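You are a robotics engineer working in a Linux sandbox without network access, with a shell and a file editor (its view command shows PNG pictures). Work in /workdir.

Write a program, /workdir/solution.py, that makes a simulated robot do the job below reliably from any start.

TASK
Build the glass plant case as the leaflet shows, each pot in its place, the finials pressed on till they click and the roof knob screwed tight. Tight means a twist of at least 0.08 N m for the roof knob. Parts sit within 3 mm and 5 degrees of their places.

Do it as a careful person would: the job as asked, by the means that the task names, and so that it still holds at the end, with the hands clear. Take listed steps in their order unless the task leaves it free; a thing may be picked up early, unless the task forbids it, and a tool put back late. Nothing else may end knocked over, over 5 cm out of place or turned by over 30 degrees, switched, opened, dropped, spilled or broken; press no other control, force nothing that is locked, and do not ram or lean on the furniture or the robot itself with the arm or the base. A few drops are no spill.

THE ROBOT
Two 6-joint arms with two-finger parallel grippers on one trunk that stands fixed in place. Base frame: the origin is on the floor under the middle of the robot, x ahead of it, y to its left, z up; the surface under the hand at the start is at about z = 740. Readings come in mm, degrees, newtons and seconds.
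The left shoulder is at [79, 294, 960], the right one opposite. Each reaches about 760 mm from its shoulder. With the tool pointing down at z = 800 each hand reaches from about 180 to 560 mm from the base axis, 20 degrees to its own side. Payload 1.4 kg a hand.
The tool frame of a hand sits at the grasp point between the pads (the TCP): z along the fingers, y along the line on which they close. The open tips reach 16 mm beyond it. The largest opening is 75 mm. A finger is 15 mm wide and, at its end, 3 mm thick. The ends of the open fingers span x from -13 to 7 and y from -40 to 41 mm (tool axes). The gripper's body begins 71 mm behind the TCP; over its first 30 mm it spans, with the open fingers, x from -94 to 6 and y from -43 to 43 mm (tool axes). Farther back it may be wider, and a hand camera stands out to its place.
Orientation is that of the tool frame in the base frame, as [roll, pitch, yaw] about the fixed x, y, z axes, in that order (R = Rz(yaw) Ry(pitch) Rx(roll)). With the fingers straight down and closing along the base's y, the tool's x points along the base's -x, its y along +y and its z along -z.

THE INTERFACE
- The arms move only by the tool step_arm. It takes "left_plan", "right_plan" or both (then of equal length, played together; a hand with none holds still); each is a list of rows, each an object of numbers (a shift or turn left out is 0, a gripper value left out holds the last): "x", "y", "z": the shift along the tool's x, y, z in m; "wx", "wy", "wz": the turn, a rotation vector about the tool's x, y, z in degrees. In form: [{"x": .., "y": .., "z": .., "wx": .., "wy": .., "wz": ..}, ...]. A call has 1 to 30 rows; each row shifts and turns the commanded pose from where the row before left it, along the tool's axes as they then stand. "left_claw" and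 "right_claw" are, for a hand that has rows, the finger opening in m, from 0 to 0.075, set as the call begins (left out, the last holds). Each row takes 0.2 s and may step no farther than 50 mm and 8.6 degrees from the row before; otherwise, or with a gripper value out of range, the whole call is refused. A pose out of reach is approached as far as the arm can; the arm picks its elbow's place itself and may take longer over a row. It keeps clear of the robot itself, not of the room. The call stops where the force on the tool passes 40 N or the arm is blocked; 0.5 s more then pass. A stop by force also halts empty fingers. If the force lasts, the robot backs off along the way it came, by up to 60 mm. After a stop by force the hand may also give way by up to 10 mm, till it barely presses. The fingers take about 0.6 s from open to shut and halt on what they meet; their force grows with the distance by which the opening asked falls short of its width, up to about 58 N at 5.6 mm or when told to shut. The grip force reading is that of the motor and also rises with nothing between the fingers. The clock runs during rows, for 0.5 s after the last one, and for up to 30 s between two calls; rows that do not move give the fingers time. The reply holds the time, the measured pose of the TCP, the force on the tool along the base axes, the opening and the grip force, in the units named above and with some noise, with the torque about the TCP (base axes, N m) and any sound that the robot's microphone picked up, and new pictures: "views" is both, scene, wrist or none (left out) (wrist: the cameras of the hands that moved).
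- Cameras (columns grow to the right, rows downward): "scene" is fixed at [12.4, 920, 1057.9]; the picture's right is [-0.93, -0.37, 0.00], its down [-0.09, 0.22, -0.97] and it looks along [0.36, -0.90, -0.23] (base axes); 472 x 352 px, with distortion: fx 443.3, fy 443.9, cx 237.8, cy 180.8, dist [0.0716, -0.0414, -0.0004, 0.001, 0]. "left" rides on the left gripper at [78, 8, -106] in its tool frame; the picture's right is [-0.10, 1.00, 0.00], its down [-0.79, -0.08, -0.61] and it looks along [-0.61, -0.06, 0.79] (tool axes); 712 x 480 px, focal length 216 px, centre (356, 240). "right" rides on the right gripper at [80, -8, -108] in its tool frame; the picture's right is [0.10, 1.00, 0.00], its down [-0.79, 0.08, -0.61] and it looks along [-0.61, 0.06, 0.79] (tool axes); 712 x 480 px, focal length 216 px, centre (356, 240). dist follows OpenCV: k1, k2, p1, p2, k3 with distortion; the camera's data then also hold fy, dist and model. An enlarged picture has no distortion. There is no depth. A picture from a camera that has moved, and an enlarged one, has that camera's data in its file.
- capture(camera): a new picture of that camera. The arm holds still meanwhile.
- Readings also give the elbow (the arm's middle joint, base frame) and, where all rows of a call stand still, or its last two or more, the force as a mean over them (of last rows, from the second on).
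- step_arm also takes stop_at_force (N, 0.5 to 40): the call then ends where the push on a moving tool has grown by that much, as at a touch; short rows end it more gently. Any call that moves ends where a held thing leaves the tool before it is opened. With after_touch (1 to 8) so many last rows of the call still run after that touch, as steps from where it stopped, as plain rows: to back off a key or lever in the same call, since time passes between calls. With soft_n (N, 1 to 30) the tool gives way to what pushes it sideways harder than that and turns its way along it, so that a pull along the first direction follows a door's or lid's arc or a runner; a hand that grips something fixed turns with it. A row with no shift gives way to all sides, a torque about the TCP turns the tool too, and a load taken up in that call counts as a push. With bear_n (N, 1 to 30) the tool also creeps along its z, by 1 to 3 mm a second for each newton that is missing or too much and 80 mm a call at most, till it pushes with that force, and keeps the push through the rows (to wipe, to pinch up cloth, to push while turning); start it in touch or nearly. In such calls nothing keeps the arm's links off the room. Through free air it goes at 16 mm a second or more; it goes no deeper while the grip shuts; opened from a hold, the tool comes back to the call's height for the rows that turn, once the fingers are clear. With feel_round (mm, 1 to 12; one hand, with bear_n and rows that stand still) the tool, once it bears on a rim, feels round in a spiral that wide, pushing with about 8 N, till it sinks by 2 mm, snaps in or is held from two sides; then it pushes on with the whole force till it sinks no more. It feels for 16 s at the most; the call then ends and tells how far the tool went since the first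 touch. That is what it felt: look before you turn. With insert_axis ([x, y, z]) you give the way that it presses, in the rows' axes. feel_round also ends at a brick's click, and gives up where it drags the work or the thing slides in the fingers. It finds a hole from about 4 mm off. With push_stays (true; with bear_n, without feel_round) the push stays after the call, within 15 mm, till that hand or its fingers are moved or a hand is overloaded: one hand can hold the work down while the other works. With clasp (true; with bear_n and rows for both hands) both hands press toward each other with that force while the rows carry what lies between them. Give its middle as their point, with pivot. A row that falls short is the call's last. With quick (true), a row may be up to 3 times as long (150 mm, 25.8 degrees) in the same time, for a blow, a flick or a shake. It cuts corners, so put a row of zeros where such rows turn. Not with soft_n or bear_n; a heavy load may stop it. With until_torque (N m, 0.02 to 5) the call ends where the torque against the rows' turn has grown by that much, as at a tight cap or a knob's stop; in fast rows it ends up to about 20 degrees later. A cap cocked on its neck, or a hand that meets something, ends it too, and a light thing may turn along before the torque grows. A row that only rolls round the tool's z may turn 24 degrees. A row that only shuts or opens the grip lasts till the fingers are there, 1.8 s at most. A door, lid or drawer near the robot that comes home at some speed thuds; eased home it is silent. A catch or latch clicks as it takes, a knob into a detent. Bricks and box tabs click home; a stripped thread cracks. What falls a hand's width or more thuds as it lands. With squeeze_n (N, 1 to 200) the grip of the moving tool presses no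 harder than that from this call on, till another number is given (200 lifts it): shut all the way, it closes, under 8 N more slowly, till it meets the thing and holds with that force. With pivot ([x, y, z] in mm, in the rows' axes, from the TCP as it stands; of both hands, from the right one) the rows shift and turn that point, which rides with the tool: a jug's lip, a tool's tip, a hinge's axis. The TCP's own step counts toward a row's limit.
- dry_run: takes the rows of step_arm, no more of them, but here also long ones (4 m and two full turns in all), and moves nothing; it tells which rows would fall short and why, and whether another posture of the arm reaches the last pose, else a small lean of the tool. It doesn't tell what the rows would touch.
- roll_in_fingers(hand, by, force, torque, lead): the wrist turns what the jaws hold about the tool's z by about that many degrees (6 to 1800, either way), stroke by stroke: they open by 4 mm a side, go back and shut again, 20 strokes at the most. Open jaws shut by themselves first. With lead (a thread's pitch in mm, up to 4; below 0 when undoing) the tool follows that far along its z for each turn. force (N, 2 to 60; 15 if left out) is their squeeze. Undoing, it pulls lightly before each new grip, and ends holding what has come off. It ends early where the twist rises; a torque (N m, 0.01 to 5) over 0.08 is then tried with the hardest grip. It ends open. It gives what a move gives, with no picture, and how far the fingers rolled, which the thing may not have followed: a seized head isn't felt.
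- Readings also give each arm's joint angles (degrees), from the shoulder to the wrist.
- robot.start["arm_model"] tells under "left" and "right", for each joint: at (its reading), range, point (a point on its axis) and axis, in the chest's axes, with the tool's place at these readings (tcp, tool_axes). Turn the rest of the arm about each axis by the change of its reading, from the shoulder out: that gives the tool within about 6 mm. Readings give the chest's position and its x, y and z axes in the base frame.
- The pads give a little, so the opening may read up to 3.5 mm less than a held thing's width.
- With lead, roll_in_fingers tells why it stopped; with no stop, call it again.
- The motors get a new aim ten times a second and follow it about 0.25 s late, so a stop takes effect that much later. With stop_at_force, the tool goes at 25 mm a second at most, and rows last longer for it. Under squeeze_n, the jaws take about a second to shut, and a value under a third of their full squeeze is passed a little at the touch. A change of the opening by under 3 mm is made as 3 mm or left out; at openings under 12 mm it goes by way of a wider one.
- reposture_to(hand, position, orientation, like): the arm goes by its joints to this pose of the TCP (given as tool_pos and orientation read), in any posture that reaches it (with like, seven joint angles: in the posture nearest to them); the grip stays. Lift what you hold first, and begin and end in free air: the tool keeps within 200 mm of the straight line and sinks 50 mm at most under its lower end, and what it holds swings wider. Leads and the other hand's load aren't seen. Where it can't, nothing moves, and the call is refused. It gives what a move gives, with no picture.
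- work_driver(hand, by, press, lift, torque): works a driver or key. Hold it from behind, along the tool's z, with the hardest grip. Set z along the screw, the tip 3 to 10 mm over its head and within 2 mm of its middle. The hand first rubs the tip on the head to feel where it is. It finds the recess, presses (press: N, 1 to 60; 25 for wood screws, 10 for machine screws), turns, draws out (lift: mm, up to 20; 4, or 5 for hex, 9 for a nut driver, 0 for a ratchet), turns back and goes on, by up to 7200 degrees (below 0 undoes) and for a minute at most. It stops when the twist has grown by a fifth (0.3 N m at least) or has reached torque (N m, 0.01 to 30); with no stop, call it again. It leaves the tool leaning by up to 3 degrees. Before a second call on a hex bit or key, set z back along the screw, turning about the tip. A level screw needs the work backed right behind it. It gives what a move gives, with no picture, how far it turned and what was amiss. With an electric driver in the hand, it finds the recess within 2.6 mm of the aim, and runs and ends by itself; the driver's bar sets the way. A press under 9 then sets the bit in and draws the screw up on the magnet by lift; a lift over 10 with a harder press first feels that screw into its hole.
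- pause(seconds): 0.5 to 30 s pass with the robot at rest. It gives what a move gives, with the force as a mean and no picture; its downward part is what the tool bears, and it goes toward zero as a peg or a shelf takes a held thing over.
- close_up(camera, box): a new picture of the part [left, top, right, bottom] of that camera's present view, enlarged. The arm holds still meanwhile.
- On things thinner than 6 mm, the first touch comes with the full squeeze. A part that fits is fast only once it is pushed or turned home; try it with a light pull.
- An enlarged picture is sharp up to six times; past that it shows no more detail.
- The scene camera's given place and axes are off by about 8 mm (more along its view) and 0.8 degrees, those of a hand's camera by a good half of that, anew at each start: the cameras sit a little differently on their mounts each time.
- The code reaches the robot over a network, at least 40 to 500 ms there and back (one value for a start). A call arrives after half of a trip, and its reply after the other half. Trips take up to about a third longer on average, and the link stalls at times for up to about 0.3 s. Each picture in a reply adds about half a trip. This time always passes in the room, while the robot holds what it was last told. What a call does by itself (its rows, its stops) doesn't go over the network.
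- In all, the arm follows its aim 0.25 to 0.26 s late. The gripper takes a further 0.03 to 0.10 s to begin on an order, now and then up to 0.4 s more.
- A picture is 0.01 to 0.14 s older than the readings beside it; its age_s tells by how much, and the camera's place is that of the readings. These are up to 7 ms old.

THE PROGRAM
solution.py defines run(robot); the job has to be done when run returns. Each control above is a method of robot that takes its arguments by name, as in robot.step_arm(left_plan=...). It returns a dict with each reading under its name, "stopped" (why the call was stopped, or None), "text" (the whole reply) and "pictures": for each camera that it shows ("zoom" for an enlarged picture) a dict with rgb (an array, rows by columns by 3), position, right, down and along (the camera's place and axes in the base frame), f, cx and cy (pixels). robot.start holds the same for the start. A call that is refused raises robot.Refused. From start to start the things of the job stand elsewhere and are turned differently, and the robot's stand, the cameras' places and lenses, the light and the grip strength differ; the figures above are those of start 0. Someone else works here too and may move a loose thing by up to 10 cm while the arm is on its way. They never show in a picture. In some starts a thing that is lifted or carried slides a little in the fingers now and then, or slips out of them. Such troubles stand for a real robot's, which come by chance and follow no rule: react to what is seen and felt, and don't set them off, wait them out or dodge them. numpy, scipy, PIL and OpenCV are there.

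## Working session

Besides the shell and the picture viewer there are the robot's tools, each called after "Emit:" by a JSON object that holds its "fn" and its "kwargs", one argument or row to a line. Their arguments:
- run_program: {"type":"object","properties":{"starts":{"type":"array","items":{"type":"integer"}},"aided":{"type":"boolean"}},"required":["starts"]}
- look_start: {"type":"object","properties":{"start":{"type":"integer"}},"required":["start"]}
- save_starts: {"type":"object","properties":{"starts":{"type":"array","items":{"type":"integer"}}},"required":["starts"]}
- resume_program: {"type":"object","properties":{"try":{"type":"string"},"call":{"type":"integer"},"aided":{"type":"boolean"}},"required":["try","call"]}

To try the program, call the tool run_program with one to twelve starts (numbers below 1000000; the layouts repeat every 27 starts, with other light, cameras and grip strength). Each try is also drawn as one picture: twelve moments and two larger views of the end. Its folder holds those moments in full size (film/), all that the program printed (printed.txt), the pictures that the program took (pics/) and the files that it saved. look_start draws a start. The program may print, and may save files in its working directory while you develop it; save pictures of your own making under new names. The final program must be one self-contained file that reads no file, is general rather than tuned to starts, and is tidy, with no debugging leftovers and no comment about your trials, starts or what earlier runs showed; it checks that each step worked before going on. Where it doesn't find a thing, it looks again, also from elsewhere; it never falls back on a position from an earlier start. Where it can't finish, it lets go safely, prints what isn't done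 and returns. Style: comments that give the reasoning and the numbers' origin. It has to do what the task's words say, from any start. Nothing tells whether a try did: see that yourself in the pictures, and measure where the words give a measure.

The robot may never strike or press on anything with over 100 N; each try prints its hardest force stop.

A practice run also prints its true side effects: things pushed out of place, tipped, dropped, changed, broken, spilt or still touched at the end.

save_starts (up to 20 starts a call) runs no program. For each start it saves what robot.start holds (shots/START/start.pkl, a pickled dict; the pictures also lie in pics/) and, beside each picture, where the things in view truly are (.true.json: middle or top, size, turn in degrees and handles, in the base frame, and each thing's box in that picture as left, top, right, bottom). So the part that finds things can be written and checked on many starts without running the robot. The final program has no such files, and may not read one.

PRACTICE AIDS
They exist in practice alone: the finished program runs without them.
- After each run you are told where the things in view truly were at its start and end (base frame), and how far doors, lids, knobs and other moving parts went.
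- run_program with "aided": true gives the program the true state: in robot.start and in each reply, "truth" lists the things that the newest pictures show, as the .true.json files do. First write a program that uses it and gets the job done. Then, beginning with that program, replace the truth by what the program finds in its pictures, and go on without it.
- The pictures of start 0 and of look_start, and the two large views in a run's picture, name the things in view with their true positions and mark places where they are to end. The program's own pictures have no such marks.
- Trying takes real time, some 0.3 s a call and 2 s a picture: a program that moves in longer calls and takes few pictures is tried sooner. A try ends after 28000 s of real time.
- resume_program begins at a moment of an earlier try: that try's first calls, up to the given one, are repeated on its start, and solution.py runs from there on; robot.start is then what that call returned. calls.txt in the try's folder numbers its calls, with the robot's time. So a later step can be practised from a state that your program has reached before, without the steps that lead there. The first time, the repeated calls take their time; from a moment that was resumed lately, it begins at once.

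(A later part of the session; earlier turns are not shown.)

Emit:
{"fn": "run_program", "kwargs": {
  "starts": [183,176,171,180,173,187,139,147]
}}

```text
start 183: the program ran to its end; ended at 1351 s after 852 calls; force stops 0; side effects: none; picture: runs/073_start183/film.png
truly, at the start (base frame, mm): case plinth middle [516.0, 116.0, 752.0], turned -174.0 degrees; pot grid middle [329.0, 232.0, 758.0], turned -83.0 degrees; orange thumb pot middle [305.0, 455.0, 773.0], turned 23.0 degrees; blue thumb pot middle [443.0, 417.0, 773.0], turned -42.0 degrees; yellow thumb pot middle [429.0, 303.0, 773.0], turned -105.0 degrees; white thumb pot middle [680.0, 406.0, 773.0], turned 42.0 degrees; corner post middle [522.0, -321.0, 819.0], turned -68.0 degrees; corner post middle [565.0, -304.0, 819.0], turned -68.0 degrees; corner post middle [607.0, -287.0, 819.0], turned -68.0 degrees; corner post middle [650.0, -269.0, 819.0], turned -68.0 degrees; short pane middle [506.0, 334.0, 799.0], turned -87.0 degrees; short pane middle [542.0, 337.0, 799.0], turned -87.0 degrees; long pane middle [578.0, 339.0, 799.0], turned -87.0 degrees; long pane middle [614.0, 341.0, 799.0], turned -87.0 degrees; top frame middle [387.0, -145.0, 745.0], turned 94.0 degrees; glazed roof middle [580.0, -73.0, 775.0], turned -140.0 degrees
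truly, at the end (base frame, mm): case plinth middle [422.0, 56.0, 752.0], turned -162.0 degrees; pot grid middle [422.0, 57.0, 764.0], turned -162.0 degrees; orange thumb pot middle [462.0, 46.0, 779.0], turned 89.0 degrees; blue thumb pot middle [394.0, 24.0, 779.0], turned 94.0 degrees; yellow thumb pot middle [449.0, 88.0, 779.0], turned 46.0 degrees; white thumb pot middle [381.0, 66.0, 779.0], turned -118.0 degrees; corner post middle [481.0, 133.0, 821.0], turned -72.0 degrees; corner post middle [515.0, 28.0, 821.0], turned -72.0 degrees; corner post middle [329.0, 84.0, 821.0], turned -72.0 degrees; corner post middle [362.0, -20.0, 821.0], turned -72.0 degrees; short pane middle [346.0, 31.0, 818.0], turned -73.0 degrees; short pane middle [498.0, 80.0, 818.0], turned 108.0 degrees; long pane middle [406.0, 109.0, 818.0], turned -163.0 degrees; long pane middle [439.0, 4.0, 818.0], turned -163.0 degrees; top frame middle [422.0, 56.0, 879.0], turned 17.0 degrees; glazed roof middle [422.0, 57.0, 912.0], turned -163.0 degrees
The finial needs another try: the right hand lost its load.
The knob needs another try: the fingers could not get round the knob.
The knob holds a twist of 0.43 N m.
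The case is built.

start 176: the program ran to its end; ended at 1526 s after 769 calls; force stops 0; side effects: none; picture: runs/073_start176/film.png
truly, at the start (base frame, mm): case plinth middle [445.0, 94.0, 752.0], turned -96.0 degrees; pot grid middle [340.0, 296.0, 758.0], turned -90.0 degrees; orange thumb pot middle [424.0, 439.0, 773.0], turned -42.0 degrees; blue thumb pot middle [410.0, 542.0, 773.0], turned -173.0 degrees; yellow thumb pot middle [514.0, 515.0, 773.0], turned -34.0 degrees; white thumb pot middle [428.0, 313.0, 773.0], turned 5.0 degrees; corner post middle [508.0, -305.0, 819.0], turned -91.0 degrees; corner post middle [554.0, -305.0, 819.0], turned -91.0 degrees; corner post middle [600.0, -306.0, 819.0], turned -91.0 degrees; corner post middle [646.0, -307.0, 819.0], turned -91.0 degrees; short pane middle [490.0, 334.0, 799.0], turned -96.0 degrees; short pane middle [526.0, 330.0, 799.0], turned -96.0 degrees; long pane middle [561.0, 327.0, 799.0], turned -96.0 degrees; long pane middle [597.0, 323.0, 799.0], turned -96.0 degrees; top frame middle [380.0, -145.0, 745.0], turned -89.0 degrees; glazed roof middle [383.0, -408.0, 775.0], turned -8.0 degrees
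truly, at the end (base frame, mm): case plinth middle [389.0, 83.0, 752.0], turned -83.0 degrees; pot grid middle [391.0, 83.0, 764.0], turned -83.0 degrees; orange thumb pot middle [407.0, 122.0, 779.0], turned 103.0 degrees; blue thumb pot middle [416.0, 50.0, 779.0], turned 78.0 degrees; yellow thumb pot middle [365.0, 116.0, 779.0], turned -71.0 degrees; white thumb pot middle [373.0, 45.0, 779.0], turned 122.0 degrees; corner post middle [434.0, 169.0, 821.0], turned -83.0 degrees; corner post middle [325.0, 156.0, 821.0], turned 7.0 degrees; corner post middle [454.0, 11.0, 821.0], turned -83.0 degrees; corner post middle [345.0, -3.0, 821.0], turned 7.0 degrees; short pane middle [380.0, 163.0, 818.0], turned -173.0 degrees; short pane middle [400.0, 3.0, 818.0], turned -173.0 degrees; long pane middle [335.0, 76.0, 818.0], turned 97.0 degrees; long pane middle [444.0, 90.0, 818.0], turned 97.0 degrees; top frame middle [389.0, 83.0, 879.0], turned -83.0 degrees; glazed roof middle [389.0, 83.0, 912.0], turned 96.0 degrees
The pane needs another try: the pane does not sit in its place.
The knob holds a twist of 0.30 N m.
The case is built.

start 171: the program ran to its end; ended at 517 s after 270 calls; force stops 0; side effects: none; picture: runs/073_start171/film.png
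truly, at the start (base frame, mm): case plinth middle [511.0, 55.0, 752.0], turned 102.0 degrees; pot grid middle [400.0, 341.0, 758.0], turned 89.0 degrees; orange thumb pot middle [340.0, 114.0, 773.0], turned -12.0 degrees; blue thumb pot middle [559.0, 530.0, 773.0], turned -114.0 degrees; yellow thumb pot middle [374.0, 491.0, 773.0], turned 93.0 degrees; white thumb pot middle [695.0, 307.0, 773.0], turned 9.0 degrees; corner post middle [505.0, -331.0, 819.0], turned -86.0 degrees; corner post middle [551.0, -328.0, 819.0], turned -86.0 degrees; corner post middle [597.0, -324.0, 819.0], turned -86.0 degrees; corner post middle [642.0, -320.0, 819.0], turned -86.0 degrees; short pane middle [505.0, 274.0, 799.0], turned -77.0 degrees; short pane middle [540.0, 282.0, 799.0], turned -77.0 degrees; long pane middle [575.0, 290.0, 799.0], turned -77.0 degrees; long pane middle [610.0, 299.0, 799.0], turned -77.0 degrees; top frame middle [495.0, -184.0, 745.0], turned -9.0 degrees; glazed roof middle [680.0, -30.0, 775.0], turned 101.0 degrees
truly, at the end (base frame, mm): case plinth middle [412.0, 9.0, 752.0], turned 88.0 degrees; pot grid middle [413.0, 9.0, 764.0], turned 88.0 degrees; orange thumb pot middle [435.0, 45.0, 779.0], turned 58.0 degrees; blue thumb pot middle [392.0, -28.0, 775.0], turned 74.0 degrees; yellow thumb pot middle [374.0, 491.0, 773.0], turned 93.0 degrees; white thumb pot middle [695.0, 307.0, 773.0], turned 9.0 degrees; corner post middle [505.0, -331.0, 819.0], turned -86.0 degrees; corner post middle [551.0, -328.0, 819.0], turned -86.0 degrees; corner post middle [597.0, -324.0, 819.0], turned -86.0 degrees; corner post middle [642.0, -320.0, 819.0], turned -86.0 degrees; short pane middle [505.0, 274.0, 799.0], turned -77.0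 degrees; short pane middle [540.0, 282.0, 799.0], turned -77.0 degrees; long pane middle [575.0, 290.0, 799.0], turned -77.0 degrees; long pane middle [610.0, 299.0, 799.0], turned -77.0 degrees; top frame middle [495.0, -184.0, 745.0], turned -9.0 degrees; glazed roof middle [680.0, -30.0, 775.0], turned 101.0 degrees
The blue pot needs another try: the left hand lost its load.
The blue pot needs another try: no hand can carry the blue pot.
The blue pot needs another try: no hand can carry the blue pot.
The blue pot needs another try: no hand can carry the blue pot.
The blue pot needs another try: no hand can carry the blue pot.
Stopped: no hand can carry the blue pot. Not done: the blue pot, the yellow pot, the white pot, the posts, the panes, the frame, the finials, the roof, the knob.

start 180: the program ran to its end; ended at 1312 s after 694 calls; force stops 0; side effects: none; picture: runs/073_start180/film.png
truly, at the start (base frame, mm): case plinth middle [450.0, 93.0, 752.0], turned -1.0 degrees; pot grid middle [309.0, 262.0, 758.0], turned -172.0 degrees; orange thumb pot middle [295.0, 124.0, 773.0], turned 101.0 degrees; blue thumb pot middle [292.0, 365.0, 773.0], turned -22.0 degrees; yellow thumb pot middle [355.0, 475.0, 773.0], turned 75.0 degrees; white thumb pot middle [527.0, 491.0, 773.0], turned -156.0 degrees; corner post middle [322.0, -319.0, 819.0], turned -97.0 degrees; corner post middle [368.0, -325.0, 819.0], turned -97.0 degrees; corner post middle [414.0, -330.0, 819.0], turned -97.0 degrees; corner post middle [459.0, -336.0, 819.0], turned -97.0 degrees; short pane middle [433.0, 301.0, 799.0], turned -95.0 degrees; short pane middle [469.0, 298.0, 799.0], turned -95.0 degrees; long pane middle [505.0, 294.0, 799.0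], turned -95.0 degrees; long pane middle [541.0, 291.0, 799.0], turned -95.0 degrees; top frame middle [324.0, -104.0, 745.0], turned -98.0 degrees; glazed roof middle [485.0, -154.0, 775.0], turned -79.0 degrees
truly, at the end (base frame, mm): case plinth middle [378.0, 73.0, 752.0], turned -2.0 degrees; pot grid middle [379.0, 73.0, 764.0], turned 178.0 degrees; orange thumb pot middle [342.0, 96.0, 779.0], turned -149.0 degrees; blue thumb pot middle [415.0, 93.0, 779.0], turned 85.0 degrees; yellow thumb pot middle [342.0, 52.0, 779.0], turned -19.0 degrees; white thumb pot middle [413.0, 49.0, 779.0], turned -137.0 degrees; corner post middle [460.0, 125.0, 821.0], turned -2.0 degrees; corner post middle [456.0, 15.0, 821.0], turned -92.0 degrees; corner post middle [300.0, 131.0, 821.0], turned -2.0 degrees; corner post middle [296.0, 21.0, 821.0], turned -2.0 degrees; short pane middle [298.0, 76.0, 818.0], turned 88.0 degrees; short pane middle [458.0, 69.0, 818.0], turned 88.0 degrees; long pane middle [381.0, 128.0, 818.0], turned 178.0 degrees; long pane middle [377.0, 18.0, 818.0], turned 178.0 degrees; top frame middle [378.0, 73.0, 879.0], turned 178.0 degrees; glazed roof middle [379.0, 72.0, 912.0], turned 178.0 degrees
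The roof needs another try: the right hand lost its load.
The knob needs another try: the right hand lost its load.
The knob needs another try: the knob is not where it was expected.
The knob needs another try: no free way for the right arm.
The knob needs another try: no free way for the left arm.
The knob needs another try: the knob is not where it was expected.
Stopped: no free way for the right arm. Not done: the knob.

start 173: the program ran to its end; ended at 1114 s after 674 calls; force stops 0; side effects: none; picture: runs/073_start173/film.png
truly, at the start (base frame, mm): case plinth middle [296.0, 64.0, 752.0], turned -63.0 degrees; pot grid middle [210.0, 346.0, 758.0], turned 103.0 degrees; orange thumb pot middle [326.0, 366.0, 773.0], turned -33.0 degrees; blue thumb pot middle [428.0, 447.0, 773.0], turned -81.0 degrees; yellow thumb pot middle [354.0, 477.0, 773.0], turned -178.0 degrees; white thumb pot middle [256.0, 478.0, 773.0], turned -42.0 degrees; corner post middle [475.0, -234.0, 819.0], turned -100.0 degrees; corner post middle [520.0, -242.0, 819.0], turned -100.0 degrees; corner post middle [565.0, -250.0, 819.0], turned -100.0 degrees; corner post middle [610.0, -259.0, 819.0], turned -100.0 degrees; short pane middle [404.0, 293.0, 799.0], turned -90.0 degrees; short pane middle [440.0, 293.0, 799.0], turned -90.0 degrees; long pane middle [476.0, 293.0, 799.0], turned -90.0 degrees; long pane middle [512.0, 293.0, 799.0], turned -90.0 degrees; top frame middle [338.0, -184.0, 745.0], turned 106.0 degrees; glazed roof middle [516.0, -20.0, 775.0], turned 70.0 degrees
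truly, at the end (base frame, mm): case plinth middle [296.0, 64.0, 752.0], turned -63.0 degrees; pot grid middle [296.0, 64.0, 764.0], turned 118.0 degrees; orange thumb pot middle [299.0, 106.0, 779.0], turned 149.0 degrees; blue thumb pot middle [333.0, 43.0, 779.0], turned 161.0 degrees; yellow thumb pot middle [260.0, 85.0, 779.0], turned -101.0 degrees; white thumb pot middle [293.0, 22.0, 779.0], turned -159.0 degrees; corner post middle [309.0, 160.0, 821.0], turned -63.0 degrees; corner post middle [211.0, 110.0, 821.0], turned 27.0 degrees; corner post middle [382.0, 18.0, 821.0], turned -63.0 degrees; corner post middle [284.0, -33.0, 821.0], turned -63.0 degrees; short pane middle [261.0, 135.0, 818.0], turned 27.0 degrees; short pane middle [334.0, -7.0, 818.0], turned 27.0 degrees; long pane middle [247.0, 39.0, 818.0], turned -63.0 degrees; long pane middle [345.0, 89.0, 818.0], turned -63.0 degrees; top frame middle [296.0, 64.0, 879.0], turned 117.0 degrees; glazed roof middle [297.0, 63.0, 912.0], turned 116.0 degrees
The knob holds a twist of 0.42 N m.
The case is built.

start 187: the program ran to its end; ended at 933 s after 579 calls; force stops 0; side effects: none; picture: runs/073_start187/film.png
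truly, at the start (base frame, mm): case plinth middle [387.0, 150.0, 752.0], turned -90.0 degrees; pot grid middle [300.0, 430.0, 758.0], turned -115.0 degrees; orange thumb pot middle [267.0, 109.0, 773.0], turned -118.0 degrees; blue thumb pot middle [349.0, 574.0, 773.0], turned -23.0 degrees; yellow thumb pot middle [465.0, 584.0, 773.0], turned -79.0 degrees; white thumb pot middle [553.0, 163.0, 773.0], turned -126.0 degrees; corner post middle [396.0, -203.0, 819.0], turned -91.0 degrees; corner post middle [442.0, -204.0, 819.0], turned -91.0 degrees; corner post middle [488.0, -204.0, 819.0], turned -91.0 degrees; corner post middle [534.0, -204.0, 819.0], turned -91.0 degrees; short pane middle [443.0, 391.0, 799.0], turned -89.0 degrees; short pane middle [479.0, 392.0, 799.0], turned -89.0 degrees; long pane middle [515.0, 392.0, 799.0], turned -89.0 degrees; long pane middle [551.0, 393.0, 799.0], turned -89.0 degrees; top frame middle [314.0, -75.0, 745.0], turned -1.0 degrees; glazed roof middle [514.0, -57.0, 775.0], turned 122.0 degrees
truly, at the end (base frame, mm): case plinth middle [387.0, 150.0, 752.0], turned -90.0 degrees; pot grid middle [388.0, 150.0, 764.0], turned -90.0 degrees; orange thumb pot middle [409.0, 187.0, 779.0], turned 39.0 degrees; blue thumb pot middle [410.0, 114.0, 779.0], turned -124.0 degrees; yellow thumb pot middle [367.0, 185.0, 779.0], turned -149.0 degrees; white thumb pot middle [366.0, 114.0, 779.0], turned 16.0 degrees; corner post middle [442.0, 230.0, 821.0], turned 0.0 degrees; corner post middle [332.0, 230.0, 821.0], turned 0.0 degrees; corner post middle [442.0, 70.0, 821.0], turned -90.0 degrees; corner post middle [332.0, 70.0, 821.0], turned 0.0 degrees; short pane middle [388.0, 230.0, 818.0], turned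 180.0 degrees; short pane middle [388.0, 70.0, 818.0], turned -180.0 degrees; long pane middle [332.0, 149.0, 818.0], turned 90.0 degrees; long pane middle [443.0, 149.0, 818.0], turned 90.0 degrees; top frame middle [387.0, 150.0, 879.0], turned -90.0 degrees; glazed roof middle [514.0, -57.0, 775.0], turned 122.0 degrees
The finial needs another try: the finial is not where it was expected.
The finial needs another try: no hand can carry the finial.
The finial needs another try: no hand can carry the finial.
The finial needs another try: no hand can carry the finial.
The finial needs another try: no hand can carry the finial.
Stopped: no hand can carry the finial. Not done: the finials, the roof, the knob.

start 139: the program ran to its end; ended at 1348 s after 798 calls; force stops 0; side effects: none; picture: runs/073_start139/film.png
truly, at the start (base frame, mm): case plinth middle [537.0, 69.0, 752.0], turned -41.0 degrees; pot grid middle [377.0, 344.0, 758.0], turned 21.0 degrees; orange thumb pot middle [645.0, 505.0, 773.0], turned 19.0 degrees; blue thumb pot middle [361.0, 463.0, 773.0], turned -173.0 degrees; yellow thumb pot middle [324.0, 181.0, 773.0], turned 20.0 degrees; white thumb pot middle [429.0, 549.0, 773.0], turned -4.0 degrees; corner post middle [456.0, -308.0, 819.0], turned -94.0 degrees; corner post middle [501.0, -312.0, 819.0], turned -94.0 degrees; corner post middle [547.0, -315.0, 819.0], turned -94.0 degrees; corner post middle [593.0, -318.0, 819.0], turned -94.0 degrees; short pane middle [531.0, 361.0, 799.0], turned -96.0 degrees; short pane middle [566.0, 358.0, 799.0], turned -96.0 degrees; long pane middle [602.0, 354.0, 799.0], turned -96.0 degrees; long pane middle [638.0, 350.0, 799.0], turned -96.0 degrees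; top frame middle [324.0, -92.0, 745.0], turned -94.0 degrees; glazed roof middle [523.0, -139.0, 775.0], turned 2.0 degrees
truly, at the end (base frame, mm): case plinth middle [401.0, 79.0, 752.0], turned -6.0 degrees; pot grid middle [402.0, 80.0, 764.0], turned -6.0 degrees; orange thumb pot middle [367.0, 104.0, 779.0], turned -120.0 degrees; blue thumb pot middle [440.0, 98.0, 779.0], turned -99.0 degrees; yellow thumb pot middle [363.0, 61.0, 779.0], turned -132.0 degrees; white thumb pot middle [435.0, 53.0, 779.0], turned -13.0 degrees; corner post middle [487.0, 125.0, 821.0], turned -6.0 degrees; corner post middle [475.0, 16.0, 821.0], turned -96.0 degrees; corner post middle [327.0, 143.0, 821.0], turned -6.0 degrees; corner post middle [316.0, 33.0, 821.0], turned -6.0 degrees; short pane middle [322.0, 87.0, 818.0], turned 84.0 degrees; short pane middle [481.0, 72.0, 818.0], turned 84.0 degrees; long pane middle [408.0, 134.0, 818.0], turned 174.0 degrees; long pane middle [396.0, 25.0, 818.0], turned 174.0 degrees; top frame middle [401.0, 80.0, 879.0], turned 173.0 degrees; glazed roof middle [401.0, 80.0, 912.0], turned -7.0 degrees
The frame needs another try: no hand can carry the frame.
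The frame needs another try: no hand can carry the frame.
The frame needs another try: no hand can carry the frame.
The frame needs another try: no hand can carry the frame.
The frame needs another try: no hand can carry the frame.
The finial needs another try: no hand can carry the frame.
The frame needs another try: no hand can carry the frame.
The frame needs another try: no hand can carry the frame.
The frame needs another try: no hand can carry the frame.
The frame needs another try: no hand can carry the frame.
The frame needs another try: no hand can carry the frame.
The finial needs another try: no hand can carry the frame.
The frame needs another try: no hand can carry the frame.
The frame needs another try: no hand can carry the frame.
The frame needs another try: no hand can carry the frame.
The frame needs another try: no hand can carry the frame.
The frame needs another try: no hand can carry the frame.
The finial needs another try: no hand can carry the frame.
The frame needs another try: no hand can carry the frame.
The frame needs another try: no hand can carry the frame.
The frame needs another try: no hand can carry the frame.
The frame needs another try: no hand can carry the frame.
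The frame needs another try: no hand can carry the frame.
The finial needs another try: no hand can carry the frame.
The frame needs another try: no hand can carry the frame.
The frame needs another try: no hand can carry the frame.
The frame needs another try: no hand can carry the frame.
The frame needs another try: no hand can carry the frame.
The frame needs another try: no hand can carry the frame.
The finial needs another try: no hand can carry the frame.
The frame needs another try: no hand can carry the frame.
The frame needs another try: no hand can carry the frame.
The frame needs another try: no hand can carry the frame.
The frame needs another try: no hand can carry the frame.
The frame needs another try: no hand can carry the frame.
The knob holds a twist of 0.24 N m.
The case is built.

start 147: the program ran to its end; ended at 1282 s after 755 calls; force stops 0; side effects: none; picture: runs/073_start147/film.png
truly, at the start (base frame, mm): case plinth middle [518.0, 95.0, 752.0], turned -36.0 degrees; pot grid middle [531.0, 540.0, 758.0], turned 105.0 degrees; orange thumb pot middle [349.0, 275.0, 773.0], turned -55.0 degrees; blue thumb pot middle [426.0, 321.0, 773.0], turned -62.0 degrees; yellow thumb pot middle [421.0, 390.0, 773.0], turned 174.0 degrees; white thumb pot middle [372.0, 498.0, 773.0], turned 0.0 degrees; corner post middle [451.0, -349.0, 819.0], turned -69.0 degrees; corner post middle [494.0, -332.0, 819.0], turned -69.0 degrees; corner post middle [537.0, -316.0, 819.0], turned -69.0 degrees; corner post middle [580.0, -299.0, 819.0], turned -69.0 degrees; short pane middle [577.0, 349.0, 799.0], turned -107.0 degrees; short pane middle [612.0, 339.0, 799.0], turned -107.0 degrees; long pane middle [646.0,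 328.0, 799.0], turned -107.0 degrees; long pane middle [681.0, 318.0, 799.0], turned -107.0 degrees; top frame middle [542.0, -143.0, 745.0], turned 93.0 degrees; glazed roof middle [755.0, -252.0, 775.0], turned -38.0 degrees
truly, at the end (base frame, mm): case plinth middle [431.0, 77.0, 752.0], turned -74.0 degrees; pot grid middle [430.0, 76.0, 764.0], turned 106.0 degrees; orange thumb pot middle [443.0, 118.0, 779.0], turned -94.0 degrees; blue thumb pot middle [462.0, 49.0, 779.0], turned -11.0 degrees; yellow thumb pot middle [400.0, 104.0, 779.0], turned 90.0 degrees; white thumb pot middle [420.0, 37.0, 779.0], turned -80.0 degrees; corner post middle [462.0, 169.0, 821.0], turned -74.0 degrees; corner post middle [505.0, 14.0, 821.0], turned -74.0 degrees; corner post middle [356.0, 139.0, 821.0], turned -74.0 degrees; corner post middle [399.0, -15.0, 821.0], turned -74.0 degrees; short pane middle [410.0, 154.0, 818.0], turned -165.0 degrees; short pane middle [453.0, 0.0, 818.0], turned -165.0 degrees; long pane middle [378.0, 62.0, 818.0], turned 105.0 degrees; long pane middle [484.0, 91.0, 818.0], turned 105.0 degrees; top frame middle [431.0, 77.0, 879.0], turned 105.0 degrees; glazed roof middle [431.0, 76.0, 912.0], turned -76.0 degrees
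The knob holds a twist of 0.33 N m.
The case is built.
```

View /workdir/runs/073_start171/film.png

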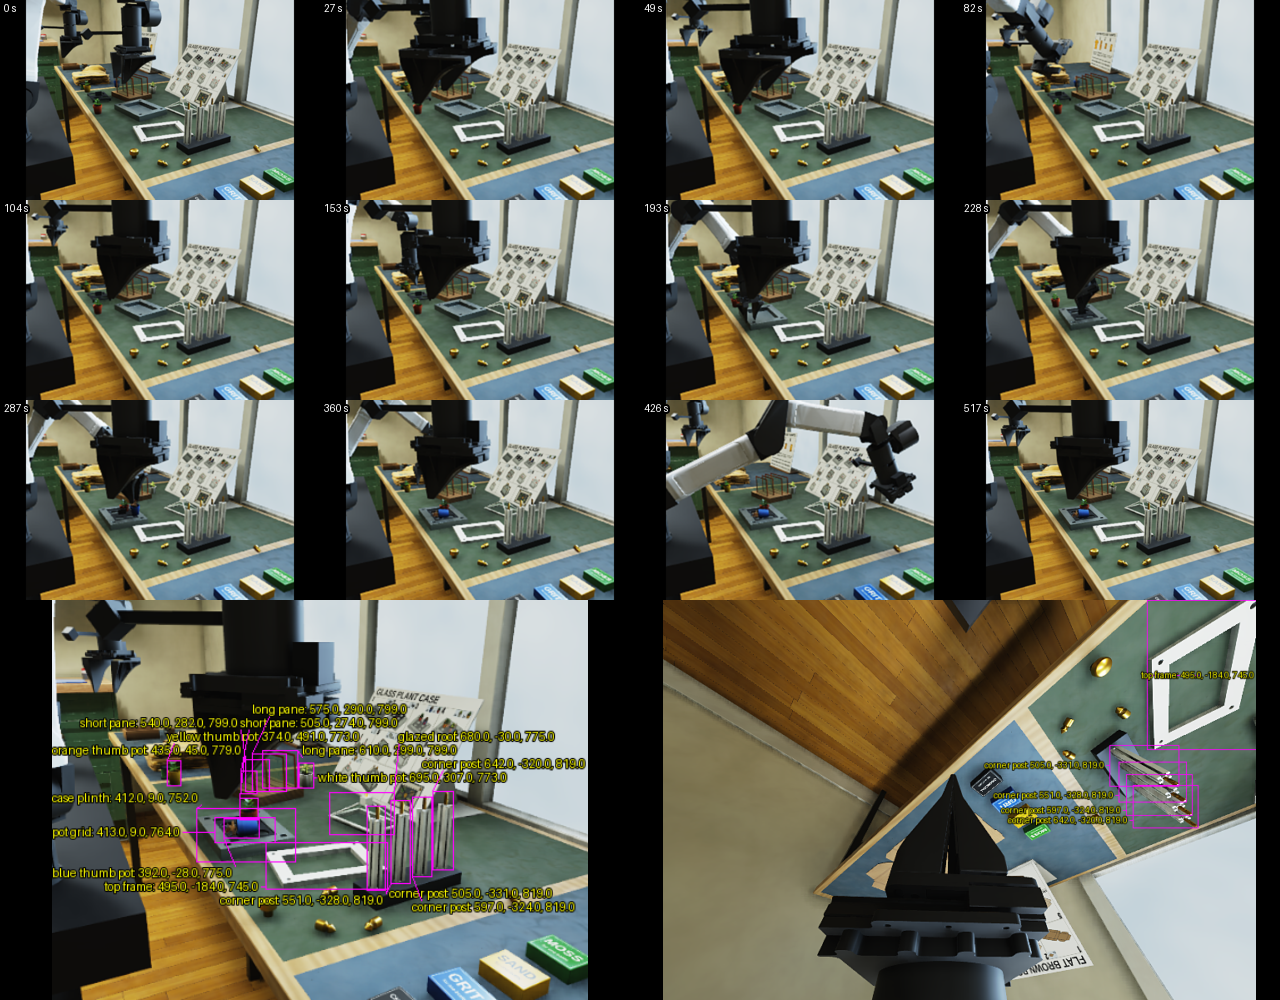

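View /workdir/runs/073_start180/film.png

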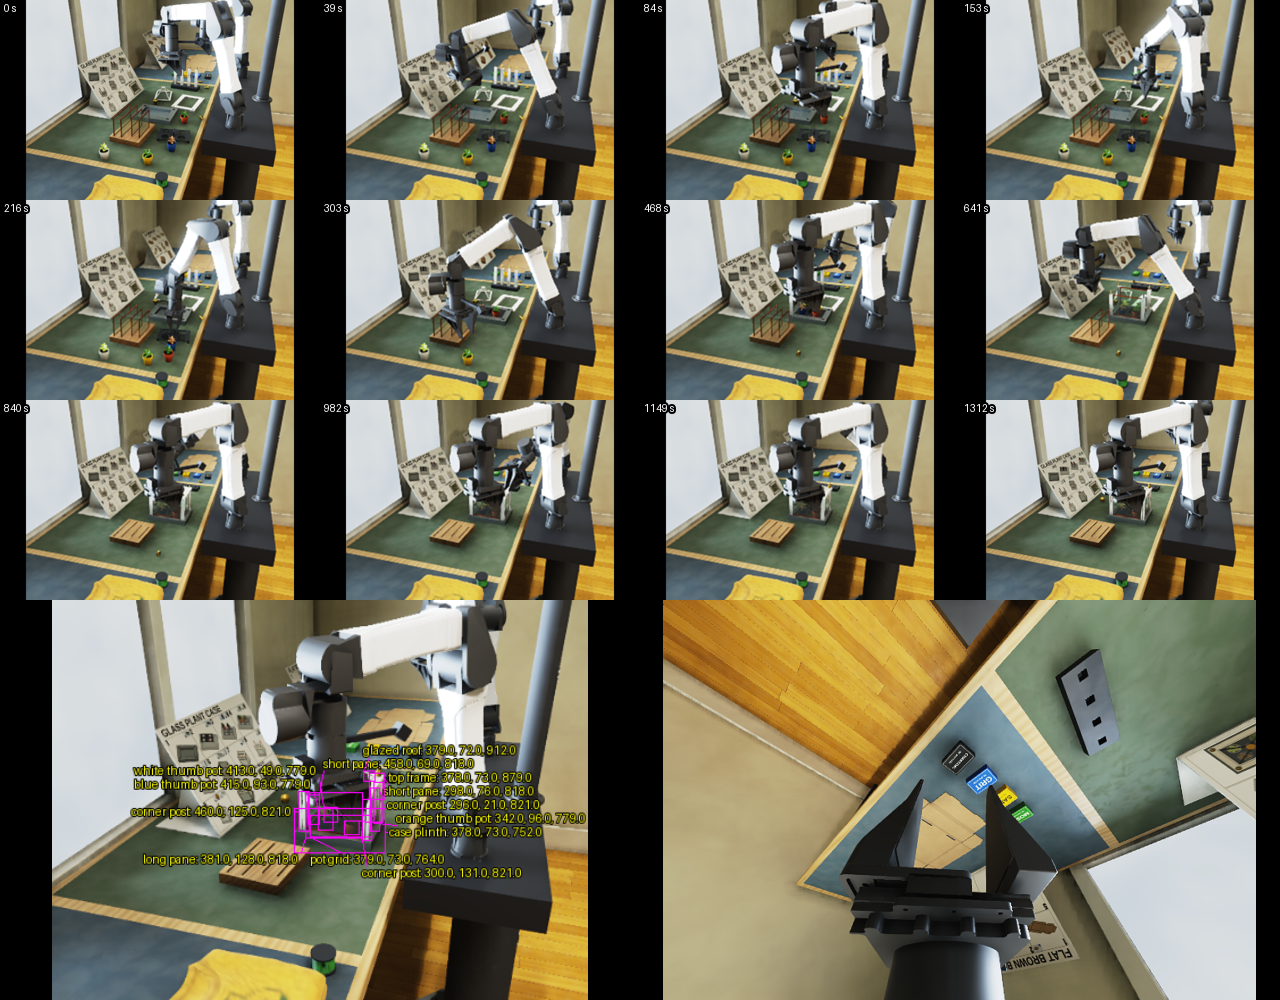

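View /workdir/runs/073_start187/film.png

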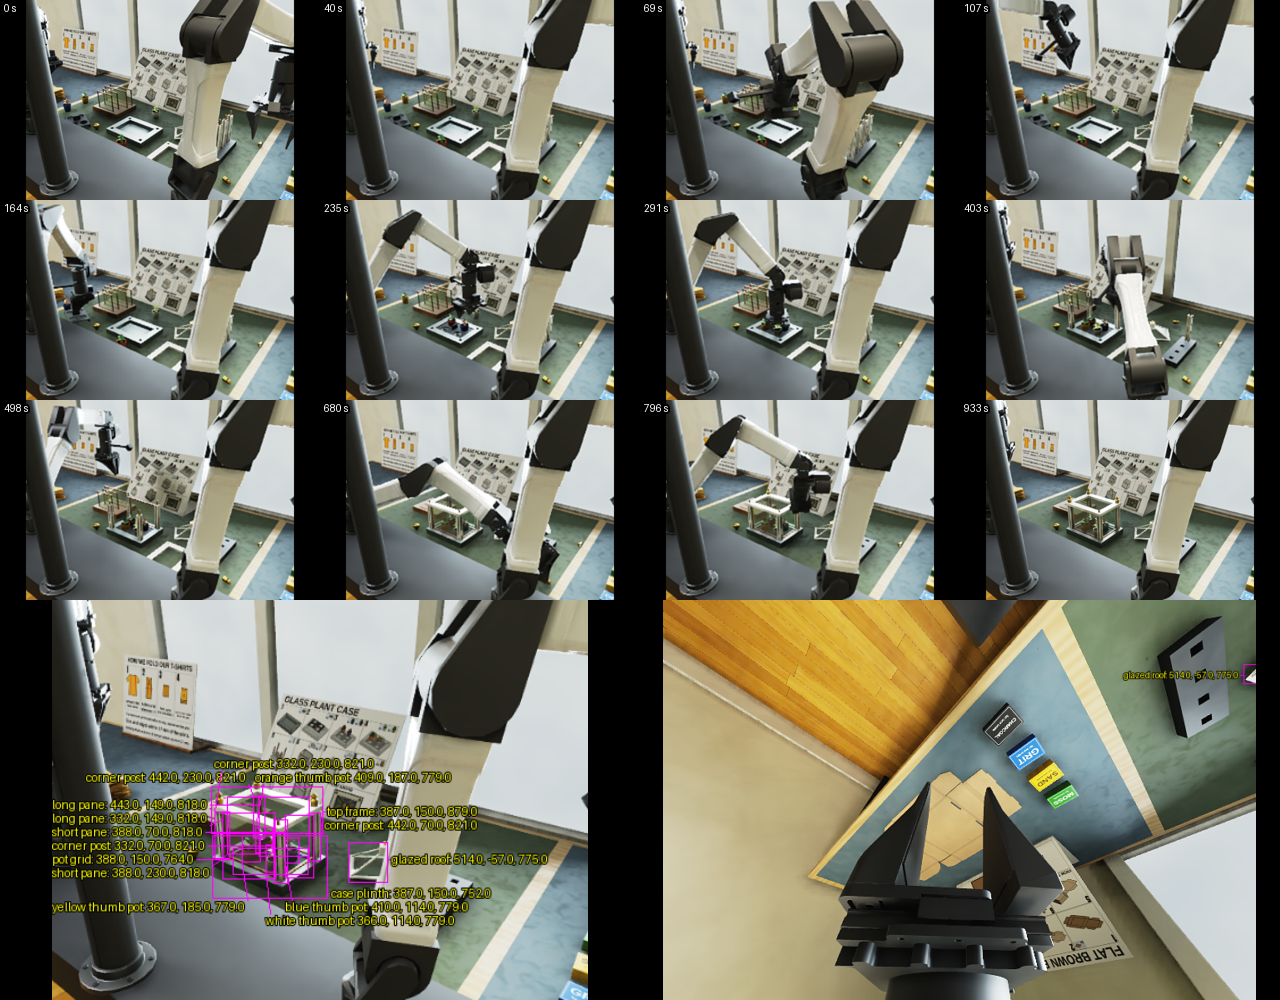

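```bash
cd /workdir && cat dev/src/80_job.py
```

```text
# ---------------------------------------------------------------------------------------------
# The job, in the leaflet's order
# ---------------------------------------------------------------------------------------------

class Job(Hands):
    def __init__(self, robot):
        super().__init__(robot)
        self.leg = None  # the latest one
        self.waiting = []  # parts for which room is being made
        self.front = 1  # which of the plinth's long sides faces the robot

    @contextlib.contextmanager
    def optional(self):
        """For what only makes the job easier: trouble just ends it, unless a hand is left loaded."""
        try:
            yield
        except Trouble:
            if any(map(self.carried, self.arms)):
                raise

    def make_room(self, thing):
        """Sees to it that a hand can get at a part: puts its neighbours aside, or draws it in."""
        near = sorted((other for other in self.loose() if other not in self.waiting + [thing]),
                      key=lambda other: norm(other.middle - thing.middle))[:4]
        choices = [others for count in (0, 1, 2) for others in itertools.combinations(near, count)]
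        small = thing.shape.radius < 45 and not self.frame.base
        for rake, others in itertools.product((False, True) if small else (False,), choices):
            solids = self.solids([thing, *others] + [self.frame] * rake)
            if self.rake_way(thing, solids) if rake else self.takeable(thing, solids):
                break
        else:
            return
        kept_clear, waiting = self.kept_clear, self.waiting
        try:
            self.waiting = waiting + [thing]
            self.kept_clear = kept_clear + [block(235, 110, 0, 50, -105) @ shift(*-thing.pose[:2, 3], -TABLE)]
            for other in others:
                self.carry(other, None)
            if rake:
                self.rake(thing)
        finally:
            self.kept_clear, self.waiting = kept_clear, waiting

    def rake(self, thing):
        frame = self.frame
        self.look_again(thing)
        way = self.rake_way(thing, self.solids([thing, frame]))
        if way:
            self.carry(frame, way[0])
            near = way[1] @ inverse(way[0].pose) @ frame.pose
            self.drag(frame, frame, self.slide_leg(frame, frame, near, self.solids([thing, frame]))[1])
            thing.put(shift(*raked(thing, frame.pose) - thing.middle) @ thing.pose)
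            self.carry(frame, None)
            self.look_again(thing)

    def fetch(self, thing, seat, detour, failed):
        """Looks once more where a part is, and picks it up for its next leg."""
        if thing.lost:
            self.locate(thing)
        for _ in range(3):
            self.make_room(thing)
            leg = self.plan(thing, seat, detour, failed)
            like = leg.arm.joints_for(thing.pose @ leg.grip @ shift(z=-100))
            if not self.look_again(thing.base or thing, leg.arm, like):
                break
        self.leg = leg
        self.take(thing, leg)

    def recover(self, thing, troubles):
        """After trouble with a part: gets the hand into free air and finds out how things stand."""
        leg = self.leg
        if thing.base in self.arms and leg.arm.slipped:
            thing.put(thing.pose)
            self.withdraw(leg.arm, thing.kind.back, leg.opening, 1)
            self.locate(thing, [leg.seat])
        elif thing.base in self.arms:
            if leg.seat.base:
                depth = leg.seat.entry + 12 - self.height(thing, leg.seat.pose)
                if depth > 3 and norm(thing.pose[:2, 3] - leg.seat.pose[:2, 3]) < 20:
                    leg.arm.slide(raised(leg.arm.pose, depth), stride=15)
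                with contextlib.suppress(Trouble):  # the seat is looked at again from close by in any case
                    self.look_again(leg.seat.base)
        elif thing.base and troubles > 1:
            self.look_again(thing.base)
            self.locate(thing, [leg.seat] if leg else [])

    def carry(self, thing, seat):
        """Brings a part to its seat, by as many legs as it takes; with no seat, out of the way."""
        self.leg = self.leg if thing.base in self.arms else None
        legs, failed, upset = 0, [], False
        while legs < 9:
            try:
                if upset:
                    upset = False
                    self.recover(thing, len(failed))
                detour = DETOUR * (1 + legs)
                if thing.base in self.arms:
                    self.leg = self.plan(thing, seat, detour, failed, self.leg)
                else:
                    self.fetch(thing, seat, detour, failed)
                if thing.base in self.arms:
                    self.set_down(thing, self.leg)
                    if self.leg.seat is seat or not seat:
                        return
                legs += 1
            except Trouble as trouble:
                failed += [self.leg] * (3 if thing.lost else 1)  # two searches at most
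                legs, upset = 0, True
                if len(failed) > 5:
                    raise
                print("The %s needs another try: %s." % (thing.name, trouble))
        raise Trouble("the %s could not be brought to its place" % thing.name)

    def clear_way(self, thing, goal, stuck):
        """Puts aside what is in a thing's way. What cannot be moved is added to `stuck`."""
        for other in self.in_the_way(thing, goal):
            if other not in stuck:
                with self.optional():
                    self.plan(other, None)
                    self.carry(other, None)
                if other in self.in_the_way(thing, goal, 5):
                    stuck.append(other)
                    return False
        return True

    def drag(self, thing, handle, leg):
        """Slides a thing over the table to the leg's seat, by a handle that is part of it."""
        arm = leg.arm
        local = self.grasp(handle, leg) @ inverse(handle.pose) @ thing.pose
        try:
            tool = leg.seat.pose @ inverse(local)
            arm.slide(tool, stride=16)
            # The soft arm trails by up to 3 mm for each newton of friction, which is made up for.
            for _ in range(3):
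                off = gap(tool, arm.pose)[0]
                if off < 5 or arm.nudge(tool, (0, 0, 0), min(0.9, 25 / off)):
                    break
        finally:
            thing.lay(arm.pose @ local)
            arm.held_width = 0.0
            self.let_go(arm, handle)
        self.look_again(thing, arm)

    def reserve(self, site):
        """Keeps what is put aside from where the plinth and the rack will go."""
        self.kept_clear = self.swept(self.plinth, site) + self.swept(self.rack, self.rack_site())
        self.coming = block(104, 79, 0, 190)[None] @ inverse(site)

    def site_plinth(self):
        plinth, stuck = self.plinth, [self.rack, self.stand, self.easel]
        for _ in range(8):
            leg = self.best_site(stuck)
            if not leg:
                break
            self.reserve(leg.seat.pose)
            with self.optional():
                if self.clear_way(plinth, leg.seat.pose, stuck) and not self.look_again(plinth, leg.arm):
                    self.drag(plinth, plinth, leg)
        self.reserve(plinth.pose)
        self.front = 1 if plinth.pose[0, 1] > 0 else -1

    def site_rack(self):
        """Pulls the rack by its first pane as far as is needed, and takes it back by the last."""
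        rack = self.rack
        for _ in range(4):
            site, panes = self.rack_site(), self.family(rack)[1:]
            if gap(site, rack.pose)[0] < 1:
                return
            with self.optional():
                self.clear_way(rack, site, [self.plinth, self.stand, self.easel])
                if not self.look_again(rack):
                    pane = min(panes, key=lambda pane: pane.local[1, 3])
                    cost, leg = self.slide_leg(rack, pane, site, self.solids([rack, *panes]))
                    if np.isfinite(cost):
                        self.rack_home = rack.pose if self.rack_home is None else self.rack_home
                        self.drag(rack, pane, leg)

    def gather(self):
        """Moves the parts that the case would shut in, or that lie out of reach, while there is
        room and the frame is at hand."""
        for thing in (self.frame, self.knob, *self.finials, self.roof):
            with self.optional():
                if thing.lost:
                    self.locate(thing)
                later = np.concatenate([self.solids(self.loose() + self.posts + self.panes), self.coming])
                if not self.takeable(thing, later):
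                    self.carry(thing, None)

    def plant(self, colour):
        """The leaflet shows the case with a long side to the front, which is the one nearer to the
        robot: orange and blue stand at the back, orange and yellow on the left."""
        x, y = {"orange": (-36, 22), "blue": (36, 22), "yellow": (-36, -22), "white": (36, -22)}[colour]
        seat = Seat(shift(self.front * x, self.front * y, 6), self.plinth, 14, 1.0, 6)
        pot = next(pot for pot in self.pots if colour in pot.name)
        if not self.takeable(pot, self.solids(self.loose())):
            self.site_rack()
        self.carry(pot, seat)

    def fit_next(self, things, seats):
        """Takes the part that is easiest to get at to the hardest of the free seats."""
        loose = [thing for thing in things if thing.base is not self.plinth]
        thing = min(loose, key=lambda thing: min(norm(thing.middle - (*arm.kin.base, TABLE)) for arm in self.arms))
        seat = self.hardest(thing.kind, seats)
        self.carry(thing, seat)
        return thing, seat

    def fit_pane(self, pane):
        self.site_rack()
        self.carry(pane, self.hardest(pane.kind, self.grooves[pane.kind]))

    def fit_finial(self):
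        """The leaning hand that brings a finial is too soft to press it home, so it is gripped
        anew from above."""
        finial, pin = self.fit_next(self.finials, self.pins)
        failed = []
        while not self.leg.arm.clicked:
            if len(failed) > 3:
                raise Trouble("a finial did not click")
            self.leg = self.plan(finial, pin, np.inf, failed)
            failed.append(self.leg)
            try:
                self.press_on(finial, self.leg)
                with self.optional():
                    self.level_frame(self.leg.arm, pin)
            except Trouble as trouble:
                print("The finial needs another push: %s." % trouble)
                self.look_again(self.plinth)
                self.locate(finial, [pin])
                if not finial.base:
                    self.carry(finial, pin)

    def fit_knob(self):
        seat = self.seats[KNOB]
        for last_chance in (False, False, True):
            if not self.knob.base:
                self.carry(self.knob, seat)
            try:
                return self.screw_on(self.knob)
            except Trouble as trouble:
                if last_chance:
                    raise
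                print("The knob needs another try: %s." % trouble)
                self.look_again(self.plinth)
                self.locate(self.knob, [seat])

    def stand_down(self):
        """Puts down what a hand still holds, and takes both hands clear."""
        for arm in sorted(self.arms, key=lambda arm: arm.parked):
            held = self.carried(arm)
            with contextlib.suppress(Trouble):
                if held:
                    self.carry(held, None)
            with contextlib.suppress(Trouble):
                if self.carried(arm):
                    self.abandon(arm, held)
                self.park(arm)

    def abandon(self, arm, thing):
        """Lowers a part that nothing will take till it rests on what is below, and leaves it there."""
        arm.slide(raised(arm.pose, TABLE - apply(thing.pose, thing.shape.hull)[:, 2].min() - 5), stop_at_force=8)
        thing.put(thing.pose)
        self.let_go(arm, thing)

    def steps(self):
        yield "finding the parts", self.survey
        yield "bringing the plinth within reach", self.site_plinth
        yield "the grid", functools.partial(self.carry, self.grid, self.seats[GRID])
        for colour in POT_COLOURS:
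            yield "the %s pot" % colour, functools.partial(self.plant, colour)
        yield "the posts", self.gather
        for _ in range(4):
            yield "the posts", functools.partial(self.fit_next, self.posts, self.sockets)
        for pane in self.panes[::-1]:  # the nearest is the handle by which the rack is moved
            yield "the panes", functools.partial(self.fit_pane, pane)
        yield "the frame", self.gather
        yield "the frame", functools.partial(self.carry, self.frame, self.seats[FRAME])
        for _ in range(4):
            yield "the finials", self.fit_finial
        yield "the roof", functools.partial(self.carry, self.roof, self.seats[ROOF])
        yield "the knob", self.fit_knob


def run(robot):
    job = Job(robot)
    steps = list(job.steps())
    try:
        while steps:
            steps[0][1]()
            del steps[0]
        print("The case is built.")
    except Exception as reason:  # whatever it is, the hands still have to be made safe
        print("Stopped: %s. Not done: %s." % (reason, ", ".join(dict(steps))))
    job.stand_down()
```

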